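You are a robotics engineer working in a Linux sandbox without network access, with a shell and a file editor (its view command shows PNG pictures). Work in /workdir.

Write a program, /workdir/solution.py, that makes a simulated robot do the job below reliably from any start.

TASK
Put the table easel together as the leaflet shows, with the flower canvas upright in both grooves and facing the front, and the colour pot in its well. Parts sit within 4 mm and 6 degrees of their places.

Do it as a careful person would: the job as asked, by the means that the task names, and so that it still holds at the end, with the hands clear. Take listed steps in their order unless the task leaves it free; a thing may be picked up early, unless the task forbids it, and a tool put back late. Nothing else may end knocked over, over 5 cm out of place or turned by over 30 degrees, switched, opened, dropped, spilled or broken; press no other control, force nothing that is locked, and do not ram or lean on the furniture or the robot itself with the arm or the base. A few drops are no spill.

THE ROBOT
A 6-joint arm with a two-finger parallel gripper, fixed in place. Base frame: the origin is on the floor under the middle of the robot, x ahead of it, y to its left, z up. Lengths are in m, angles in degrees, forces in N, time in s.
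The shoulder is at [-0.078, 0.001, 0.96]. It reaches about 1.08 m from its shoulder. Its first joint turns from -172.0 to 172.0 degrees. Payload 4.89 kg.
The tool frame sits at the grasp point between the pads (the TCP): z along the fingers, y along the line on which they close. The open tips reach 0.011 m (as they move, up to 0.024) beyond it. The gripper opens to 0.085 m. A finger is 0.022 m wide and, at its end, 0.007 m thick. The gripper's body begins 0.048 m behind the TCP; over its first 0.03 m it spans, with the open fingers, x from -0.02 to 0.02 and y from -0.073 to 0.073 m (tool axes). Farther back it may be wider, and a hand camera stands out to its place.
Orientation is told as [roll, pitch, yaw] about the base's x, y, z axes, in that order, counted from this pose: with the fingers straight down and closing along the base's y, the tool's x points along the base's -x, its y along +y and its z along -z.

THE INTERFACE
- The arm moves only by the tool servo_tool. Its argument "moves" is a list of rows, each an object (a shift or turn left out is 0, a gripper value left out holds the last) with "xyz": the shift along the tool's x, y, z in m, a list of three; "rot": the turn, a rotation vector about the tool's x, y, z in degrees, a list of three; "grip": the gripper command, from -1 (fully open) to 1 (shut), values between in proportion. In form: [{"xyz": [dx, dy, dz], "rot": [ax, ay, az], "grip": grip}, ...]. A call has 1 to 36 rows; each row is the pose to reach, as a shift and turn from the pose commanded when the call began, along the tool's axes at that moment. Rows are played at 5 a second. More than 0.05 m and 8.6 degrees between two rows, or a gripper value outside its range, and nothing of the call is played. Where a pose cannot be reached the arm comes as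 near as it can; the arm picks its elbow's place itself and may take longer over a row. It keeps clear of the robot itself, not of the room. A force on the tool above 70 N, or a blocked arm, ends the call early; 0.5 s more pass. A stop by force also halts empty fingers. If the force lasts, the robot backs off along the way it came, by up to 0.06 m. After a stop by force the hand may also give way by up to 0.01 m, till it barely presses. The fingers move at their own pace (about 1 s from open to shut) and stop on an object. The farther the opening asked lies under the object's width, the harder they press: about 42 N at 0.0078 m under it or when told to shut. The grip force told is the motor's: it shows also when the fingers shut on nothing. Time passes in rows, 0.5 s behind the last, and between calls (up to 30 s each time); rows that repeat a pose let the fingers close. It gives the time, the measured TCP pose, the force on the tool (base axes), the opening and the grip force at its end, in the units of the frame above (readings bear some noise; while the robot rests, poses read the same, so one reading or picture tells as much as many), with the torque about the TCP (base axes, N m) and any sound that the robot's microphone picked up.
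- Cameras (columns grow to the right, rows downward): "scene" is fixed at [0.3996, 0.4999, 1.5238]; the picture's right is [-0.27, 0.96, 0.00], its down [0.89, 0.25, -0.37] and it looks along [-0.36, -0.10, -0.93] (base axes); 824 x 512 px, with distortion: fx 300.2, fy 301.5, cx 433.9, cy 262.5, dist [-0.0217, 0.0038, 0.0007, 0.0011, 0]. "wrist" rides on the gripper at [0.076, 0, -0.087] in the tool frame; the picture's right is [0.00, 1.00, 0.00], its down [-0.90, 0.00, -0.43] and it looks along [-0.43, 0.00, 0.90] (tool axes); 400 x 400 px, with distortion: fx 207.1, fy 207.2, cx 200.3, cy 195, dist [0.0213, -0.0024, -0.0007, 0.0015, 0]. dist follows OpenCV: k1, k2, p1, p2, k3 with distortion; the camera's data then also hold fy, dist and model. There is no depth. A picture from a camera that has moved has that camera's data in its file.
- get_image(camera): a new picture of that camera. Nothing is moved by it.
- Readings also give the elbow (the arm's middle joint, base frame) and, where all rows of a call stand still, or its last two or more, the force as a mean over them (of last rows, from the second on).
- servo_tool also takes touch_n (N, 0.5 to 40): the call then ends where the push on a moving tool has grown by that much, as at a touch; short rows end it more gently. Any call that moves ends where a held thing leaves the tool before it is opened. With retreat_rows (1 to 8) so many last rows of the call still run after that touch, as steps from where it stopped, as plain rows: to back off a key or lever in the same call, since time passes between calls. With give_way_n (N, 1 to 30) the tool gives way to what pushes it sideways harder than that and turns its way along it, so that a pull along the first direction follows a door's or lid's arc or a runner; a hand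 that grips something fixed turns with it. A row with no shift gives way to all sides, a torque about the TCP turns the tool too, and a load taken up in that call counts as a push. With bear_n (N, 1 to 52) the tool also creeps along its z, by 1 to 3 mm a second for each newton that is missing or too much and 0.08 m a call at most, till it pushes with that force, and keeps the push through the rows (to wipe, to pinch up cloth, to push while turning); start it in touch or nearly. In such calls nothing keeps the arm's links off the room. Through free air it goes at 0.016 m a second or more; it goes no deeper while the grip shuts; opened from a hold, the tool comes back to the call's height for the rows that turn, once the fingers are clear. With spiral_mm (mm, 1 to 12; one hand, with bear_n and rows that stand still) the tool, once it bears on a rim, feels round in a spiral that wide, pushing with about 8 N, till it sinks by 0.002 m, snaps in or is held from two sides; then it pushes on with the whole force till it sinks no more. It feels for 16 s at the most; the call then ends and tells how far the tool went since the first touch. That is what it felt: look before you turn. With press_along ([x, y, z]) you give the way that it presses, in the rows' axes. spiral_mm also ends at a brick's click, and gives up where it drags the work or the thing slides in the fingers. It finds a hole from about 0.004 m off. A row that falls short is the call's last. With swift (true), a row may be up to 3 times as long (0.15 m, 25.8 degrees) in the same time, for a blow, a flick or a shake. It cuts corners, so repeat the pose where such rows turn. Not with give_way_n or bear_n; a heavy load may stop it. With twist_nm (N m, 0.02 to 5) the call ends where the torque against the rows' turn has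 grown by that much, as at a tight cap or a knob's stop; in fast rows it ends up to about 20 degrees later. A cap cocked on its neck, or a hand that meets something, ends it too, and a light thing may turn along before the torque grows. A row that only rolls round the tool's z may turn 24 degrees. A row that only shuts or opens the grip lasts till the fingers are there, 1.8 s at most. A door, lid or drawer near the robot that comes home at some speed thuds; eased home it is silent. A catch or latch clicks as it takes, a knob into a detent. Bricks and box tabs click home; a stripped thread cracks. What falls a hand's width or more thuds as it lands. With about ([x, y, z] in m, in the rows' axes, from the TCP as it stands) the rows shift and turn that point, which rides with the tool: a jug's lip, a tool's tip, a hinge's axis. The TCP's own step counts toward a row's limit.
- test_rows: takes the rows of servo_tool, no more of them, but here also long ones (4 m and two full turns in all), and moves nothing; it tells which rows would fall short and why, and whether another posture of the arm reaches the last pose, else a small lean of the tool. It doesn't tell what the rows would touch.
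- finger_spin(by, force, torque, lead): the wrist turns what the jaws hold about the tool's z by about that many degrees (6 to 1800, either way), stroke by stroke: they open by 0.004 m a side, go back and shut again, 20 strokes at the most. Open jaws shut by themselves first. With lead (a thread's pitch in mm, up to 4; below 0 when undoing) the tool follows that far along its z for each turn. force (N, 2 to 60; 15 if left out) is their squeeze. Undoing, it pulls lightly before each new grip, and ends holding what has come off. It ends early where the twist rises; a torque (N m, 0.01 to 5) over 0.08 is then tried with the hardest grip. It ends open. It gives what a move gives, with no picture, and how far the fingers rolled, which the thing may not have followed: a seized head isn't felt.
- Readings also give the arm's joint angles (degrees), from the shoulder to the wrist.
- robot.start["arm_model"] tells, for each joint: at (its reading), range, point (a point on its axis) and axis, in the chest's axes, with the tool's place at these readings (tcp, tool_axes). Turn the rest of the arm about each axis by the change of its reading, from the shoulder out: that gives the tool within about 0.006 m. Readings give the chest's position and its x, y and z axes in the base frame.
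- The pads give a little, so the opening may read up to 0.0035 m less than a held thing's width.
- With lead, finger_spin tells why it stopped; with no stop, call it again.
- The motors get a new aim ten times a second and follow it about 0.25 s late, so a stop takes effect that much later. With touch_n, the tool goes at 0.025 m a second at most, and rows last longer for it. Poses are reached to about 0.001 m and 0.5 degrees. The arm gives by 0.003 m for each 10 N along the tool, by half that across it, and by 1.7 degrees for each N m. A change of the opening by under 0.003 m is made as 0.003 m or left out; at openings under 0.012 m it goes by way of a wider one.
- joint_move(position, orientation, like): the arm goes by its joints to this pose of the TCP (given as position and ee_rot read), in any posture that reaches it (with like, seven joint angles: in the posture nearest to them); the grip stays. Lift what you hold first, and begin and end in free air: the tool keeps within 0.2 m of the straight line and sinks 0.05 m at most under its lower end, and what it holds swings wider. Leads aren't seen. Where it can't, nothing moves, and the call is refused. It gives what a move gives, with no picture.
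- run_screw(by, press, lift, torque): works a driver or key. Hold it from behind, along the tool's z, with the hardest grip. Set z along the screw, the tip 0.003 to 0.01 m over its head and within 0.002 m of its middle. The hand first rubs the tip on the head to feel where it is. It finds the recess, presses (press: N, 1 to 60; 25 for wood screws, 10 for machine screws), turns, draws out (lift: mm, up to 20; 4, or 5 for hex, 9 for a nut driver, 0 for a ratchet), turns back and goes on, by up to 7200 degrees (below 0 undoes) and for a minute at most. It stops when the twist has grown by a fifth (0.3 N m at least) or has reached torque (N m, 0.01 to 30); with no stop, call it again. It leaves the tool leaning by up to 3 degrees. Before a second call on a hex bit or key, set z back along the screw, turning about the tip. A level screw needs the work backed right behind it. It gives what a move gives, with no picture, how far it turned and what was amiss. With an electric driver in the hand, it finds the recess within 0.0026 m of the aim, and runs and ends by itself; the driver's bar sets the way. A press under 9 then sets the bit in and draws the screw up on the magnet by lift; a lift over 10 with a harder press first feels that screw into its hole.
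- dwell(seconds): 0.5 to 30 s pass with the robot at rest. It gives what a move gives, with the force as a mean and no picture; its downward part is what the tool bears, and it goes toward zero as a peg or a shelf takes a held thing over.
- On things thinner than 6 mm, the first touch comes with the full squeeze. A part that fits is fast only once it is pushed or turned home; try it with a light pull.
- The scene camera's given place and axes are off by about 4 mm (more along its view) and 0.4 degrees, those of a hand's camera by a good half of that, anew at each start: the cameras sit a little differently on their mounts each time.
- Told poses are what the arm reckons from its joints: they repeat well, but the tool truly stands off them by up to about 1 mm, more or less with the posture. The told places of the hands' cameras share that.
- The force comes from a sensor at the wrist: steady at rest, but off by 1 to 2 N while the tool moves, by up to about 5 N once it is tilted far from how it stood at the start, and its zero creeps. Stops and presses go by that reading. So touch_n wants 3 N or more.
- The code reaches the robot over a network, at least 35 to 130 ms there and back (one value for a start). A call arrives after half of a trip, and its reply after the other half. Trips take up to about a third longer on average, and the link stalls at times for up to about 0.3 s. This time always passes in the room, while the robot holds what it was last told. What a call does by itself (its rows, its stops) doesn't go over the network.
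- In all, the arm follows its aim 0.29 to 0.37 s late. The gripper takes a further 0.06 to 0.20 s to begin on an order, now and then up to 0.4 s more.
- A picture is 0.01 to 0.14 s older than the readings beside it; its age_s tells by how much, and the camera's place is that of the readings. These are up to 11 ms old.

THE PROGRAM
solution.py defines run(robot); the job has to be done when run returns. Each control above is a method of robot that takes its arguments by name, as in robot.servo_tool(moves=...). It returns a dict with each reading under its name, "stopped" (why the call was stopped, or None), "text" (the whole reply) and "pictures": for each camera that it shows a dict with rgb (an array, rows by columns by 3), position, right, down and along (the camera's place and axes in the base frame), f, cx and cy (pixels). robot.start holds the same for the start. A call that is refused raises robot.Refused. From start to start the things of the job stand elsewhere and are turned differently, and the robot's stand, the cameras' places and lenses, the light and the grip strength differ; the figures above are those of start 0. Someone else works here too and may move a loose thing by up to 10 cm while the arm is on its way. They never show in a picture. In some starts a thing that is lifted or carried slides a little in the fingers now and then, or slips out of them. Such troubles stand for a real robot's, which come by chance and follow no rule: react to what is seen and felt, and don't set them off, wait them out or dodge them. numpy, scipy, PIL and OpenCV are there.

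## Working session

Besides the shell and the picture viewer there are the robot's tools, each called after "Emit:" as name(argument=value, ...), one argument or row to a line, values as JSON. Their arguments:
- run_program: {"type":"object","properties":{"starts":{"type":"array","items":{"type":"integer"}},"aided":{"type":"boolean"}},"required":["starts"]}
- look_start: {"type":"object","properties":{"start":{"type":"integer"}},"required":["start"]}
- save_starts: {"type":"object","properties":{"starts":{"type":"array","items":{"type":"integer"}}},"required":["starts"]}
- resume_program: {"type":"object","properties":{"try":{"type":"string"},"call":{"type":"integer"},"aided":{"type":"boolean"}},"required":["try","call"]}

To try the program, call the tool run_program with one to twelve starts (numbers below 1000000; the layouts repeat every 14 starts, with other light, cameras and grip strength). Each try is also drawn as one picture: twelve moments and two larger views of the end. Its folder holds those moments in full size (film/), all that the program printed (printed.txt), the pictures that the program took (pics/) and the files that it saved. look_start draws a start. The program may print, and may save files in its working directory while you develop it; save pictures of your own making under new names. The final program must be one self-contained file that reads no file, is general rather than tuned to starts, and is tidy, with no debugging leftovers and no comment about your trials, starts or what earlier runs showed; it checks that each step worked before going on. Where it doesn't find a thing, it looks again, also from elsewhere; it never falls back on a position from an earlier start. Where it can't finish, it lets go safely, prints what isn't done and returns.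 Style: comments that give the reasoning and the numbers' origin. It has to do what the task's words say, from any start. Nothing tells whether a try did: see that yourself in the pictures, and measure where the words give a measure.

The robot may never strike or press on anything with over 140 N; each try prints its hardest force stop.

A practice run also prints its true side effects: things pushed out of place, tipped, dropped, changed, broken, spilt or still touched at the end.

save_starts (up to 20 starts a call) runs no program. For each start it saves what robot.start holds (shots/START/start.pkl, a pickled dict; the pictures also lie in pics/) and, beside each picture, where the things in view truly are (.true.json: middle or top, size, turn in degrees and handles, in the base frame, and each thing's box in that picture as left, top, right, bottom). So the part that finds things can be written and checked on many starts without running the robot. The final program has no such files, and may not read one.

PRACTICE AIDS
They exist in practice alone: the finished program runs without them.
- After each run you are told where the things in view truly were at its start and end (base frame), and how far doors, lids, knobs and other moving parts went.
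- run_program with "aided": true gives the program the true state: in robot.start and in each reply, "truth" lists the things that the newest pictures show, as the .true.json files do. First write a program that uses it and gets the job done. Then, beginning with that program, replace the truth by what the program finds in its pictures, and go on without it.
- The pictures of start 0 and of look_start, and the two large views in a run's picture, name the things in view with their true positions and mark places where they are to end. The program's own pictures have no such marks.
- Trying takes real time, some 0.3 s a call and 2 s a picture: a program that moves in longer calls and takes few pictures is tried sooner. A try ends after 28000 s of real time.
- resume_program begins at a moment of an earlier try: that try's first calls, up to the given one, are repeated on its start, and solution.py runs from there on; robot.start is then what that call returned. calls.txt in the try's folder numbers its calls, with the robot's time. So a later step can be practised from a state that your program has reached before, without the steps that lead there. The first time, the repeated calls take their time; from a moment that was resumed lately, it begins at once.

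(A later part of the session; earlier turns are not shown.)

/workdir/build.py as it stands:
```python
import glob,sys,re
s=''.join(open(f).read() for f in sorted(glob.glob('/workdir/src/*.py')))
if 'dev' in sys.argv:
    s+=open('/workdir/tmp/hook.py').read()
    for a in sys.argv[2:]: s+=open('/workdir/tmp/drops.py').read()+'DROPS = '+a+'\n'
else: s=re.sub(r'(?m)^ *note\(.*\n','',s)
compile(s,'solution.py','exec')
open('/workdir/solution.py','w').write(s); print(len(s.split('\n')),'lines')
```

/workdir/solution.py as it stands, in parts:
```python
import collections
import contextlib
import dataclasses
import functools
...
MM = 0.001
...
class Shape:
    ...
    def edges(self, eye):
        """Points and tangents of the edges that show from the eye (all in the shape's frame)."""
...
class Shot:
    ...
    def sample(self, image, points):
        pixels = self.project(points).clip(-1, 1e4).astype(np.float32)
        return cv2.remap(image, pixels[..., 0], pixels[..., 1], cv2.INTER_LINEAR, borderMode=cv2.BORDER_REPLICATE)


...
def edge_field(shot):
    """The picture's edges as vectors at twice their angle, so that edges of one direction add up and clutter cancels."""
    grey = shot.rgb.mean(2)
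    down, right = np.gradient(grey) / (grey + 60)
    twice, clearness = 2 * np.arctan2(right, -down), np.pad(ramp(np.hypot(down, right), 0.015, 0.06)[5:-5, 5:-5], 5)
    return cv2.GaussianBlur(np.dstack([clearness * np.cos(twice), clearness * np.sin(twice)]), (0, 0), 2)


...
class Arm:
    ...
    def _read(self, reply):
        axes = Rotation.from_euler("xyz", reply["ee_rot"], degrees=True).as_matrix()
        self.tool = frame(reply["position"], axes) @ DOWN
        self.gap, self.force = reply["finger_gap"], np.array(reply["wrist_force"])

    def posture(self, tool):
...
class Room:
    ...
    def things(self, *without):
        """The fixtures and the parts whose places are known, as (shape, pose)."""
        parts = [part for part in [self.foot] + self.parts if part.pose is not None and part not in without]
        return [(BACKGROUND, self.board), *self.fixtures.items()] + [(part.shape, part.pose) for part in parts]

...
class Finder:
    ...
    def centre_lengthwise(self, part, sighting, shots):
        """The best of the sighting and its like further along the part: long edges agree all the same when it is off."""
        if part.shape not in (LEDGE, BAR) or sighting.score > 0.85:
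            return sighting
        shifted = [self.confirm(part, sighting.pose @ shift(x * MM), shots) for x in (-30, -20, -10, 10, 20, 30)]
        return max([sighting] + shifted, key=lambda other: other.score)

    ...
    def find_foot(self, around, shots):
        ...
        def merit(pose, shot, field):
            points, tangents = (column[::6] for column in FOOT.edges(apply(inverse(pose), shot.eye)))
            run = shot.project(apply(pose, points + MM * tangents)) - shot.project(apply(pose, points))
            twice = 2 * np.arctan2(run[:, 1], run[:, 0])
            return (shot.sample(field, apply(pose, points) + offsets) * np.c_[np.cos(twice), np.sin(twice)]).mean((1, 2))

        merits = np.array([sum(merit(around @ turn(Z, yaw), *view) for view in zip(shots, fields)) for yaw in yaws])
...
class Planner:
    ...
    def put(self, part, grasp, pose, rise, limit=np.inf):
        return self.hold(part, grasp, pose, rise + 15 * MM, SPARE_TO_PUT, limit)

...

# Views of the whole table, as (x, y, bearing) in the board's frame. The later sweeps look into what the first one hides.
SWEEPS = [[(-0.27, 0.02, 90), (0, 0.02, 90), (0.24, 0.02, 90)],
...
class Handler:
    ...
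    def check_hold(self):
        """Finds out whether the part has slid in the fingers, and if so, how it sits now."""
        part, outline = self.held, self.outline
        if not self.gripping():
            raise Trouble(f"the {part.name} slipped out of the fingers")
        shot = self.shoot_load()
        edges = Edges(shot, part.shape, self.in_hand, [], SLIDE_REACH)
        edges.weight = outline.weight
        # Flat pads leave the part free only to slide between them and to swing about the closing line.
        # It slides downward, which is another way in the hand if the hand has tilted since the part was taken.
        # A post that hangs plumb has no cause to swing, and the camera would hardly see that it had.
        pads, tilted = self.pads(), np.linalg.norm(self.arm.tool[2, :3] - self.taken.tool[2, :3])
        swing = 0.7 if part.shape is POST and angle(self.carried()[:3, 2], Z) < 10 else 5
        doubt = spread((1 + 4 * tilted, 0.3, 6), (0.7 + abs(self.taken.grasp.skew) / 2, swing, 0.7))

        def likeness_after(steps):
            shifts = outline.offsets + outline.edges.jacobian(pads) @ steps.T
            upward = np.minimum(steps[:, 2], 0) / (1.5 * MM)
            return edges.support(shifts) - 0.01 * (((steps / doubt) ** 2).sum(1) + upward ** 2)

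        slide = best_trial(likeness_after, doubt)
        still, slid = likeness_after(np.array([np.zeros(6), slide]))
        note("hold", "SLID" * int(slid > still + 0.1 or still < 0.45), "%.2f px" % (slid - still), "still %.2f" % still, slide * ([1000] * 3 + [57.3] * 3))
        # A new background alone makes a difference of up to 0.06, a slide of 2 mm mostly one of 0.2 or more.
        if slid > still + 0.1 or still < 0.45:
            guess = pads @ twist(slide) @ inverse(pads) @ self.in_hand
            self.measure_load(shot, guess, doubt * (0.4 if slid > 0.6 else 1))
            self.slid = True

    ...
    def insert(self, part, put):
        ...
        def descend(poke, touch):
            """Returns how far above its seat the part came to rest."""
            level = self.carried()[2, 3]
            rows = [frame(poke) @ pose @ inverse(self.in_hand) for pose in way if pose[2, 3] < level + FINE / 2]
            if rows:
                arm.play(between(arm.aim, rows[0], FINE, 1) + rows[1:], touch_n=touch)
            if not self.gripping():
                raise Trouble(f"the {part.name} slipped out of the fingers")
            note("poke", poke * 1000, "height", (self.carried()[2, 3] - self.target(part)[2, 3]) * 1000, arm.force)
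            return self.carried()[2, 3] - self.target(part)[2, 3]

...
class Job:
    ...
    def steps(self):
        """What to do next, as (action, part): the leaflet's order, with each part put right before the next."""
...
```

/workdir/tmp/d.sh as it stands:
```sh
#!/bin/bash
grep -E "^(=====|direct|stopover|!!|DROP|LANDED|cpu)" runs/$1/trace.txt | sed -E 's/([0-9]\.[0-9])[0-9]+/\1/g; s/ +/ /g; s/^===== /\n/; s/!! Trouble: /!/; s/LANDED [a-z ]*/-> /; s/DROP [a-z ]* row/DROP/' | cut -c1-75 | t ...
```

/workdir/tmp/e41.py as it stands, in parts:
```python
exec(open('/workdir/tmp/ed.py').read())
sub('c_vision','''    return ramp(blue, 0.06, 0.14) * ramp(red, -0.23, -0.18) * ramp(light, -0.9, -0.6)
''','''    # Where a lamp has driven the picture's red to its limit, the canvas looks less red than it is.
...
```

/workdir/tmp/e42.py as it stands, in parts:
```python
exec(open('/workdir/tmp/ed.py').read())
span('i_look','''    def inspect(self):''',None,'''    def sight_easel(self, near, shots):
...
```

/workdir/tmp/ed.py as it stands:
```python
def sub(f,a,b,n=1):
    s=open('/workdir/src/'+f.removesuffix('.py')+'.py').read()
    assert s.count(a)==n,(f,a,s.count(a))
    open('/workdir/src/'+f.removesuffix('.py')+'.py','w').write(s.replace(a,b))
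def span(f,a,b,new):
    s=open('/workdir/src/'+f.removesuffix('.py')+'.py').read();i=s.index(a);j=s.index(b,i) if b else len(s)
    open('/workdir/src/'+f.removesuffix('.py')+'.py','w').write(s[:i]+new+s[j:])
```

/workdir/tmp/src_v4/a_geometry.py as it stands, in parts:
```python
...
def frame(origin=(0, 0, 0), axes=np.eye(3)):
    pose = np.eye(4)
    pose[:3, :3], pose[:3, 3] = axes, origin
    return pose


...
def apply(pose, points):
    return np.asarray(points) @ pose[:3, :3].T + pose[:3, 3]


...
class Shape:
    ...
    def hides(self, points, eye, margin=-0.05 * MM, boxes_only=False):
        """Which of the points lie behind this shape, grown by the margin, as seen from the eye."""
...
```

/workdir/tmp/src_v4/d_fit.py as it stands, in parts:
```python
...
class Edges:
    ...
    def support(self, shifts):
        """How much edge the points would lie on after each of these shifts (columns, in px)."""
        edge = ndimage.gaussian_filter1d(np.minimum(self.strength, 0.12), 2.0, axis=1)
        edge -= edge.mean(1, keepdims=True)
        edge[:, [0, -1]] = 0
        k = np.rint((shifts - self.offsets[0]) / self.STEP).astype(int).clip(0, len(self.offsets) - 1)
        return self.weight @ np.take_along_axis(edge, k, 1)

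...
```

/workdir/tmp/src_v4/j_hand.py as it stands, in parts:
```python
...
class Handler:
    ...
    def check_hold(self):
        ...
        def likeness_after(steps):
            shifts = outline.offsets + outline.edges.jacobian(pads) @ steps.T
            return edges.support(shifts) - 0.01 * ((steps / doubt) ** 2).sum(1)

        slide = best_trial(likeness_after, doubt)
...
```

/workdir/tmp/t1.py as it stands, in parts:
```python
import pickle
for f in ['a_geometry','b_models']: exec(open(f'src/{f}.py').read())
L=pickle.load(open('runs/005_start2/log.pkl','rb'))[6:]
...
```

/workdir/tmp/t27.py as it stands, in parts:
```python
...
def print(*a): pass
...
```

```bash
cd /workdir && for r in runs/032_start*; do echo "$(basename $r): $(grep -E '=====|^stopover|^snatch|!!|SLID|^poke' $r/trace.txt | sed -E 's/===== mount /|/; s/===== /|/; s/ -?[01]$//; s/^poke.*/./; s/^stopover.*/VIA/; s/^snatch.*/SNATCH/; s/hold SLID ([0-9.]+) px still ([-0-9.]+) /SLID\1/; s/!! Trouble: /!/; s/!! The easel is together./OK/' | cut -c1-60 | tr -d '\n' | tr -s ' ')"; done
```

```text
032_start116: |right post.|left post.|ledge.|canvas.|clamp bar.|right knob..|left knob..|colour pot.OK
032_start117: |right post.|left post.|ledge.|canvas.|clamp bar.|right knob..|left knob..|colour pot.OK
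032_start118: |right post.|left post.|ledge.|canvas.|clamp bar.|correct clamp bar|right knob..|left knob..|colour pot.|correct colour potOK
032_start119: |right post.|left post.|ledge.|canvas.|clamp barSLID0.20[ 0.1 0.1 3.1 0.5 -0.2 -0.2].|right knob..|left knob..|colour pot.OK
032_start120: |right post.|left post.|ledge!stopped in row 5: the held thing left the tool; the command|ledge.|canvas.|clamp bar.|right knob..|left knobVIA..|colour pot.OK
032_start121: |right post.|left post.|ledge.|canvasVIA.|clamp bar.|right knob..|left knobVIA..|colour pot!the colour pot is no longer where it was.|colour pot.OK
032_start122: |right post.|left post.|ledge.|canvasVIA.|clamp bar.|right knob..|left knob..|colour pot.OK
032_start123: |right post.|left post.|ledge.|canvas.|clamp bar.|right knob..|left knob..|colour pot.OK
032_start124: |right post.|left post.|ledgeSLID0.61[ 0.1 -0.5 4.9 -0.4 0.1 -0.3].|canvas.|clamp bar!stopped in row 5: the held thing left the tool; the command|clamp barSLID0.26[-0.1 0.1 2.1 -0. 0.1 -0.2].|right knob!the right knob is no longer where it was.|right knobSLID0.63[-1.4 -0.1 -5.5 0. 2.4 -0.2]...|left knob..|colour pot.OK
032_start125: |right post.|left post.|ledge.|canvas.|clamp bar.|right knob..|left knob..|colour pot.OK
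032_start126: |right post.|left post.|ledge.|canvasVIASLID0.14[ 0.2 -0.2 0.9 0. -3.3 -0.4].|clamp bar.|right knob..|left knob..|colour pot.OK
032_start127: |right post.|left post.|ledge.|canvas.|clamp barSLID0.36[ 0.2 -0.1 4. 0.9 0.1 -0.2].|right knob..|left knobSLID0.70[-1. 0.1 9.7 -0. -0.2 0.3]...|colour pot.OK
```

View /workdir/runs/032_start120/film.png

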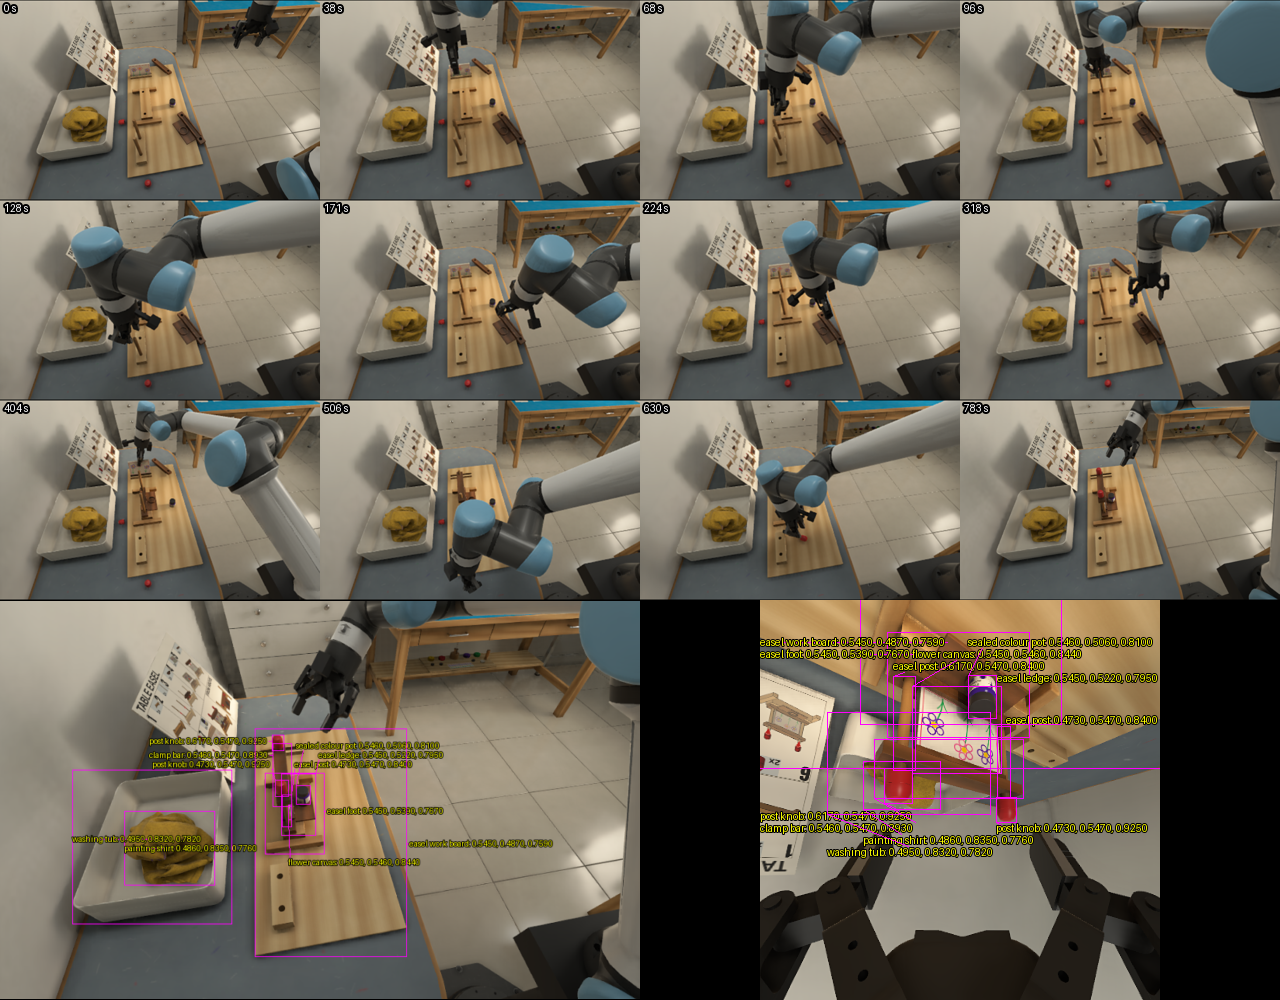

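```bash
cd /workdir && grep -E "=====|^misfit" runs/032_start118/trace.txt | awk '/mount clamp/{f=1} f' | grep -vE "misfit (foot|right post|left post|ledge|canvas|right knob|left knob)" | cut -c1-100; grep -B3 -A22 "SLID 0.63" runs/032_start124/trace.txt | cut -c1-170; cat runs/032_start*/trace.txt | grep "^misfit" | awk '{n=$2; if($3!~/^[0-9]/){n=$2" "$3; v=$4}else v=$3; if(v>m[n])m[n]=v; s[n]+=v;c[n]++; if (v>0.5) h[n]++} END{for(k in m)print k,m[k],s[k]/c[k],h[k]+0,c[k]}'
```

```text
===== mount clamp bar 0
misfit clamp bar 0.70 [0.5 2.7 0.4]
===== correct clamp bar 0
misfit clamp bar 0.35 [-0.   1.3  0.5]
===== mount right knob 1
misfit clamp bar 0.47 [0.9 1.6 0.5]
===== mount left knob -1
misfit clamp bar 0.60 [1.3 2.  0.5]
===== mount colour pot 0
misfit clamp bar 0.57 [1.4 1.8 0.4]
misfit colour pot 0.66 [1.1 2.2 0.9]
===== correct colour pot 0
misfit clamp bar 0.51 [1.3 1.5 0.4]
misfit colour pot 0.27 [0.3 0.5 0.9]
   #221 servo t=504.6 n=20  p=[0.5667, 0.5949, 0.9704] r=[0.1, -0.4, 15.1] F=[0.4, -0.1, 0.3] gap=0.0232  
   #222 picture 87
truth at [566.6 594.9 956.8] tilt 0.5 yaw 15.1
hold SLID 0.63 px still -0.08 [-1.4 -0.1 -5.5  0.   2.4 -0.2]
judge right knob [91.4] [92.2] at [-0.5 -0.1  7. ] tilt 179.6 yaw 179.8
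truth2 at [567.3 595.  963.4] tilt 0.1 yaw 15.3
   #223 servo t=507.2 n=9 {'touch_n': 3.5} p=[0.5663, 0.595, 0.9537] r=[0.1, -0.4, 14.6] F=[0.6, 0.0, 1.2] gap=0.0232  
   #224 servo t=512.1 n=36 {'touch_n': 3.5} p=[0.5664, 0.5992, 0.9446] r=[0.1, -0.4, 14.7] F=[0.3, 0.2, 1.4] gap=0.0232 stopped in row 22: the force on the tool changed b
poke [-1.   3.9  0. ] height 13.308235119715238 [0.3 0.2 1.4]
   #225 servo t=513.2 n=2  p=[0.5656, 0.5985, 0.9492] r=[0.1, -0.4, 14.7] F=[1.2, -0.1, 0.1] gap=0.0232  
   #226 servo t=517.8 n=36 {'touch_n': 3.5} p=[0.5666, 0.5951, 0.9408] r=[0.1, -0.4, 14.7] F=[0.1, 0.0, 0.9] gap=0.0232 stopped in row 20: the force on the tool changed b
poke [0. 0. 0.] height 9.508235119715213 [0.1 0.  0.9]
   #227 servo t=521.1 n=24 {'touch_n': 7} p=[0.5668, 0.5954, 0.9368] r=[0.1, -0.5, 14.6] F=[0.9, 0.1, 1.5] gap=0.0232 stopped in row 14: the force on the tool changed by 
poke [0. 0. 0.] height 5.5092520513830845 [0.9 0.1 1.5]
   #228 servo t=522.2 n=1 grip p=[0.5661, 0.5961, 0.9365] r=[0.1, -0.5, 14.6] F=[0.6, 0.2, 0.4] gap=0.0384  
   #229 servo t=525.2 n=11 {'touch_n': 15} p=[0.5652, 0.5959, 0.9912] r=[0.1, -0.5, 14.6] F=[0.7, 0.5, 0.2] gap=0.0384  
   #230 servo t=526.7 n=1 grip p=[0.5652, 0.5958, 0.9912] r=[0.1, -0.5, 14.6] F=[0.7, 0.2, 0.4] gap=0.0  
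   #231 servo t=528.6 n=6  p=[0.5664, 0.5959, 0.9835] r=[0.2, 0.1, 45.0] F=[0.9, 0.4, 0.5] gap=0.0  
   #232 servo t=531.8 n=18 {'touch_n': 3.5} p=[0.5669, 0.5966, 0.9693] r=[0.2, 0.1, 45.0] F=[0.3, 0.4, 1.2] gap=0.0 stopped in row 13: the force on the tool changed by as
pressed 6.893358130347638 stopped in row 13: the force on the tool changed by as much as was asked; the commanded pose now lies on the row's line, as far along as the too
   #233 servo t=536.5 n=20 {'touch_n': 40} p=[0.5667, 0.5965, 0.9707] r=[0.2, 0.1, 45.0] F=[0.6, 0.3, 0.4] gap=0.0  
   #234 servo t=539.0 n=10 {'touch_n': 3.5} p=[0.5669, 0.5968, 0.9629] r=[0.2, 0.1, 45.0] F=[0.9, 0.4, 1.1] gap=0.0 stopped in row 9: the force on the tool changed by as 
pressed 0.49335813034756537 stopped in row 9: the force on the tool changed by as much as was asked; the commanded pose now lies on the row's line, as far along as the to
   #235 servo t=540.7 n=5  p=[0.5666, 0.5966, 0.9976] r=[0.2, 0.1, 45.0] F=[0.0, 0.1, 0.3] gap=0.0  
   #236 servo t=543.2 n=9  p=[0.434, 0.5086, 0.9907] r=[0.0, -45.1, 54.9] F=[1.3, -0.6, 4.5] gap=0.0  
   #237 servo t=545.1 n=1 grip p=[0.434, 0.5087, 0.9907] r=[0.0, -45.1, 54.9] F=[1.4, -0.5, 4.2] gap=0.0848  
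ledge 0.49 0.192468 0 77
colour pot 0.66 0.231538 1 13
left knob 0.51 0.290769 1 26
right knob 0.40 0.222368 0 38
foot  0 0 102
clamp bar 0.70 0.359808 6 52
left post 0.31 0.168889 0 90
right post 0.27 0.137059 0 102
canvas 0.62 0.170308 2 65
```

```bash
cd /workdir && python3 - <<'E'
exec(open('/workdir/tmp/ed.py').read())
sub('j_hand','''            upward = np.minimum(steps[:, 2], 0) / (1.5 * MM)
            return edges.support(shifts) - 0.01 * (((steps / doubt) ** 2).sum(1) + upward ** 2)
''','''            return edges.support(shifts) - 0.01 * ((steps / doubt) ** 2).sum(1)
''')
sub('j_hand','''        # It slides downward, which is another way in the hand if the hand has tilted since the part was taken.
''','''        # It slides mostly along the vertical, which is another way in the hand if the hand has tilted meanwhile.
''')
sub('a_geometry','''import collections
import contextlib
''','''"""Puts the table easel together in the leaflet's order: posts, ledge, canvas, clamp bar, knobs, colour pot.

Every part has a solid model. Colour tells roughly where a part is; fitting the model's edges to
pictures from the hand camera tells its pose to about half a millimetre. The same models keep the
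hand clear of things. Each part is measured just before it is taken, watched while it is carried,
lowered into its seat by feel, and measured again on the easel before the next one is fetched.
A part that has been moved or has fallen is searched for and taken anew.

Lengths are in m unless a place says mm, angles in degrees, forces in N.
"""
import collections
import contextlib
''')
E
cp -r src tmp/src_v5; python3 build.py; awk 'length>120{print FILENAME": "FNR": "length}' solution.py
cat > tmp/lint.py <<'E'
import ast,re,collections
s=open('/workdir/solution.py').read();t=ast.parse(s)
words=collections.Counter(re.findall(r'\w+',s))
for n in ast.walk(t):
    if isinstance(n,(ast.FunctionDef,ast.ClassDef)) and words[n.name]<2: print('unused def',n.name)
    if isinstance(n,ast.Import):
        for a in n.names:
            if words[(a.asname or a.name)]<2: print('unused import',a.name)
    if isinstance(n,ast.Attribute) and isinstance(n.ctx,ast.Store) and not any(isinstance(m,ast.Attribute) and m.attr==n.attr and isinstance(m.ctx,ast.Load) for m in ast.walk(t)): print('attr never read',n.attr)
    if isinstance(n,ast.FunctionDef):
        st={x.id for x in ast.walk(n) if isinstance(x,ast.Name) and isinstance(x.ctx,ast.Store)}|{a.arg for a in n.args.args}
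        ld={x.id for x in ast.walk(n) if isinstance(x,ast.Name) and isinstance(x.ctx,ast.Load)}
        if st-ld-{'_','self'}: print(n.name,'unused',st-ld-{'_','self'})
for n in t.body:
    if isinstance(n,ast.Assign):
        for x in ast.walk(n):
            if isinstance(x,ast.Name) and isinstance(x.ctx,ast.Store) and words[x.id]<2: print('unused const',x.id)
print([w for w in ('note','err','open','pickle','truth','debug') if words[w]])
E
python3 tmp/lint.py; cat src/d_fit.py
```

```text
2056 lines
solution.py: 392: 121
solution.py: 1103: 121
solution.py: 1145: 121
solution.py: 1411: 121
unused def __post_init__
attr never read force
['open']


# ----------------------------------------------------------------------------
# Fine fit: a model's edges are pulled onto the edges in the pictures
# ----------------------------------------------------------------------------

class Edges:
    """A model's visible edge points in one shot, with the picture's edge strength across each."""

    STEP = 0.25  # px between samples

    def __init__(self, shot, shape, pose, others, reach):
        points, tangents = shape.edges(apply(inverse(pose), shot.eye))
        points, tangents = apply(pose, points), tangents @ pose[:3, :3].T
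        seen = shot.sees(points, others)
        self.points, tangents = points[seen], tangents[seen]
        pixels = shot.project(self.points)
        run = shot.project(self.points + 0.01 * MM * tangents) - pixels
        along = unit(run)
        across = along[:, ::-1] * [1, -1]
        # Points that crowd within a pixel tell no more than one would.
        self.weight = np.minimum(np.linalg.norm(run, axis=1) * shape.spacing / (0.01 * MM) / 2, 1)
        # How many pixels each point moves across its edge for a metre's shift in the room.
        local, pull = apply(inverse(shot.camera), self.points), across * shot.focal
        self.slope = (np.c_[pull, -(pull * local[:, :2]).sum(1) / local[:, 2]] / local[:, 2:]) @ shot.camera[:3, :3].T
        self.reach = reach
        self.offsets = np.arange(-reach - 1.5, reach + 1.6, self.STEP)
        self.strength = np.zeros((len(pixels), len(self.offsets)))
        if len(pixels):
            line = pixels[:, None] + self.offsets[:, None] * across[:, None]
            colours = sum(cv2.remap(shot.rgb, (line + k * along[:, None]).astype(np.float32), None, cv2.INTER_CUBIC,
                                    borderMode=cv2.BORDER_REPLICATE) for k in (-1, 0, 1)) / 3
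            change = np.linalg.norm(ndimage.gaussian_filter1d(colours, 2.0, axis=1, order=1), axis=2) / self.STEP
            # Contrast against the local brightness, so that dark wood counts like pale wood.
            self.strength = change / (colours.mean((1, 2))[:, None] + 60)

    def jacobian(self, pivot):
        """Pixels across the edge for a small shift along and turn about the pivot's axes."""
        axes = pivot[:3, :3]
        return np.c_[self.slope @ axes, np.cross(self.points - pivot[:3, 3], self.slope) @ axes]

    def nearest(self):
        """For each point the offset of the likeliest picture edge, and how clear that edge is (0 to 1)."""
        strength, inner = self.strength, self.strength[:, 6:-6]
        peak = np.pad(inner * ((inner >= strength[:, 5:-7]) & (inner > strength[:, 7:-5])), ((0, 0), (6, 6)))
        k = (peak * np.exp(-(self.offsets / self.reach) ** 2)).argmax(1).clip(1, len(self.offsets) - 2)
        rows = np.arange(len(k))
        before, top, after = (strength[rows, k + d] for d in (-1, 0, 1))
        between = (0.5 * (before - after) / np.minimum(before - 2 * top + after, -1e-9)).clip(-1, 1)
        # Wood grain and sensor noise stay below a contrast of about 0.015 a pixel.
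        return self.offsets[k] + between * self.STEP, ramp(peak[rows, k], 0.015, 0.06)

    def normal_equations(self, jacobian):
        offset, clearness = self.nearest()
        weight = self.weight * clearness / (1 + (offset / (0.4 * self.reach)) ** 2)
        return jacobian.T @ (jacobian * weight[:, None]), jacobian.T @ (weight * offset)

    def support(self, shifts):
        """How much edge the points would lie on after each of these shifts (columns, in px)."""
        edge = ndimage.gaussian_filter1d(np.minimum(self.strength, 0.12), 2.0, axis=1)
        edge -= edge.mean(1, keepdims=True)
        edge[:, [0, -1]] = 0
        k = np.rint((shifts - self.offsets[0]) / self.STEP).astype(int).clip(0, len(self.offsets) - 1)
        return self.weight @ np.take_along_axis(edge, k, 1)

    def agreement(self):
        """The share of the points that lie on a picture edge."""
        offset, clearness = self.nearest()
        return float(self.weight @ (np.sqrt(clearness) * (np.abs(offset) < 1)) / (self.weight.sum() + 3))


def spread(shift_mm, turn_degrees):
    """How far off a guess may be along and about three axes."""
    return np.r_[np.broadcast_to(shift_mm, 3) * MM, np.radians(np.broadcast_to(turn_degrees, 3))]


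def best_trial(merit, doubt):
    """The step with the most merit among random ones, drawn ever closer round the best so far."""
    best, random = np.zeros(6), np.random.default_rng(0)
    for narrowing, count in ((1, 1200), (0.35, 400), (0.12, 200), (0.04, 100)):
        trials = np.vstack([best, best + random.normal(size=(count, 6)) * doubt * narrowing])
        best = trials[np.argmax(merit(trials))]
    return best


def fit(shape, guess, shots, doubt, others=(), pivot=None):
    """The pose near the guess that suits the shots best, and its agreement with each of them.

    The doubt is the guess's spread in the pivot's axes; by default the room's, at the shape's middle.
    """
    pivot = frame(apply(guess, shape.middle)) if pivot is None else pivot

    def moved(step):
        return pivot @ twist(step) @ inverse(pivot) @ guess

    def merit(trials):
        support = sum(sight.support(sight.jacobian(pivot) @ trials.T) for sight in sights)
        return support - 0.01 * (((step + trials) / doubt) ** 2).sum(1)

    # Random trials first, as near edges would trap a plain descent.
    step = np.zeros(6)
    for scale in (1.0, 0.4):
        sights = [Edges(shot, shape, moved(step), others, 4 + 10 * scale) for shot in shots]
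        step += best_trial(merit, doubt * scale)
    for reach in (2.5, 2, 1.5, 1.5, 1.5):
        # The errors along one edge are alike, so that each point counts only as one with 1.5 px of noise.
        hessian, gradient = np.diag((1.5 / doubt) ** 2), -step * (1.5 / doubt) ** 2
        for shot in shots:
            sight = Edges(shot, shape, moved(step), others, reach)
            h, g = sight.normal_equations(sight.jacobian(pivot))
            hessian, gradient = hessian + h, gradient + g
        step += np.linalg.solve(hessian, gradient)
    return moved(step), [Edges(shot, shape, moved(step), others, 1.5).agreement() for shot in shots]


def calibrate(shots, mount, shape, pose, others):
    """The camera's true place on the hand and a still thing's pose, from shots taken all round it."""
    doubt = np.r_[spread(4, 0.4), spread(20, (0.05, 0.05, 3))]
    step, pivot = np.zeros(12), frame(pose[:3, 3])
    # Each shot is fitted by itself first, as the mount's error shifts the thing differently in each.
    poses = [fit(shape, pose, [shot], spread(5, (0.3, 0.3, 1.5)), others)[0] for shot in shots]
    sights = [Edges(shot, shape, own, others, 1.5) for shot, own in zip(shots, poses)]
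    for round_ in range(6):
        placed = pivot @ twist(step[6:]) @ inverse(pivot) @ pose
        hessian, gradient = np.diag((1.5 / doubt) ** 2), -step * (1.5 / doubt) ** 2
        for k, shot in enumerate(shots):
            sight = sights[k] if round_ == 0 else Edges(shot, shape, placed, others, 2 if round_ < 3 else 1.5)
            jacobian = np.c_[-sight.jacobian(shot.camera), sight.jacobian(pivot)]
            h, g = sight.normal_equations(jacobian)
            if round_ == 0:
                g = g + h[:, 6:] @ untwist(inverse(pivot) @ poses[k] @ inverse(pose) @ pivot)
            hessian, gradient = hessian + h, gradient + g
        step += np.linalg.solve(hessian, gradient)
        for shot in shots:
            shot.camera = shot.tool @ mount @ twist(step[:6])
    return mount @ twist(step[:6]), pivot @ twist(step[6:]) @ inverse(pivot) @ pose
```

```bash
cd /workdir && for n in 392 1103 1145 1411; do sed -n ${n}p solution.py; done; grep -n "force" src/*.py | grep -v "^src/[a-z_]*.py:[0-9]*: *#"; sed -n 1,12p src/a_geometry.py >/dev/null; python3 - <<'E'
exec(open('/workdir/tmp/ed.py').read())
sub('c_vision','''"""The picture's edges as vectors at twice their angle, so that edges of one direction add up and clutter cancels."""''','''"""The picture's edges as vectors at twice their angle, so that like edges add up and clutter cancels."""''')
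sub('h_find','''"""The best of the sighting and its like further along the part: long edges agree all the same when it is off."""''','''"""The best of the sighting and its like further along the part, as long edges agree wherever it is put."""''')
sub('h_find','''            return (shot.sample(field, apply(pose, points) + offsets) * np.c_[np.cos(twice), np.sin(twice)]).mean((1, 2))
''','''            seen = shot.sample(field, apply(pose, points) + offsets)
            return (seen * np.c_[np.cos(twice), np.sin(twice)]).mean((1, 2))
''')
sub('i_look','''# Views of the whole table, as (x, y, bearing) in the board's frame. The later sweeps look into what the first one hides.''','''# Views of the whole table, as (x, y, bearing) in the board's frame. Later sweeps look into what the first one hides.''')
sub('e_arm','''        self.gap, self.force = reply["finger_gap"], np.array(reply["wrist_force"])
''','''        self.gap = reply["finger_gap"]
''')
sub('j_hand',', arm.force)',')')
E
python3 build.py; awk 'length>120{print FILENAME": "FNR": "length}' solution.py; python3 tmp/lint.py; python3 build.py dev
```

```text
    """The picture's edges as vectors at twice their angle, so that edges of one direction add up and clutter cancels."""
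        """The best of the sighting and its like further along the part: long edges agree all the same when it is off."""
            return (shot.sample(field, apply(pose, points) + offsets) * np.c_[np.cos(twice), np.sin(twice)]).mean((1, 2))
# Views of the whole table, as (x, y, bearing) in the board's frame. The later sweeps look into what the first one hides.
src/a_geometry.py:9:Lengths are in m unless a place says mm, angles in degrees, forces in N.
src/e_arm.py:60:        self.gap, self.force = reply["finger_gap"], np.array(reply["wrist_force"])
src/j_hand.py:234:            note("poke", poke * 1000, "height", (self.carried()[2, 3] - self.target(part)[2, 3]) * 1000, arm.force)
2057 lines
unused def __post_init__
['open']
2120 lines
```

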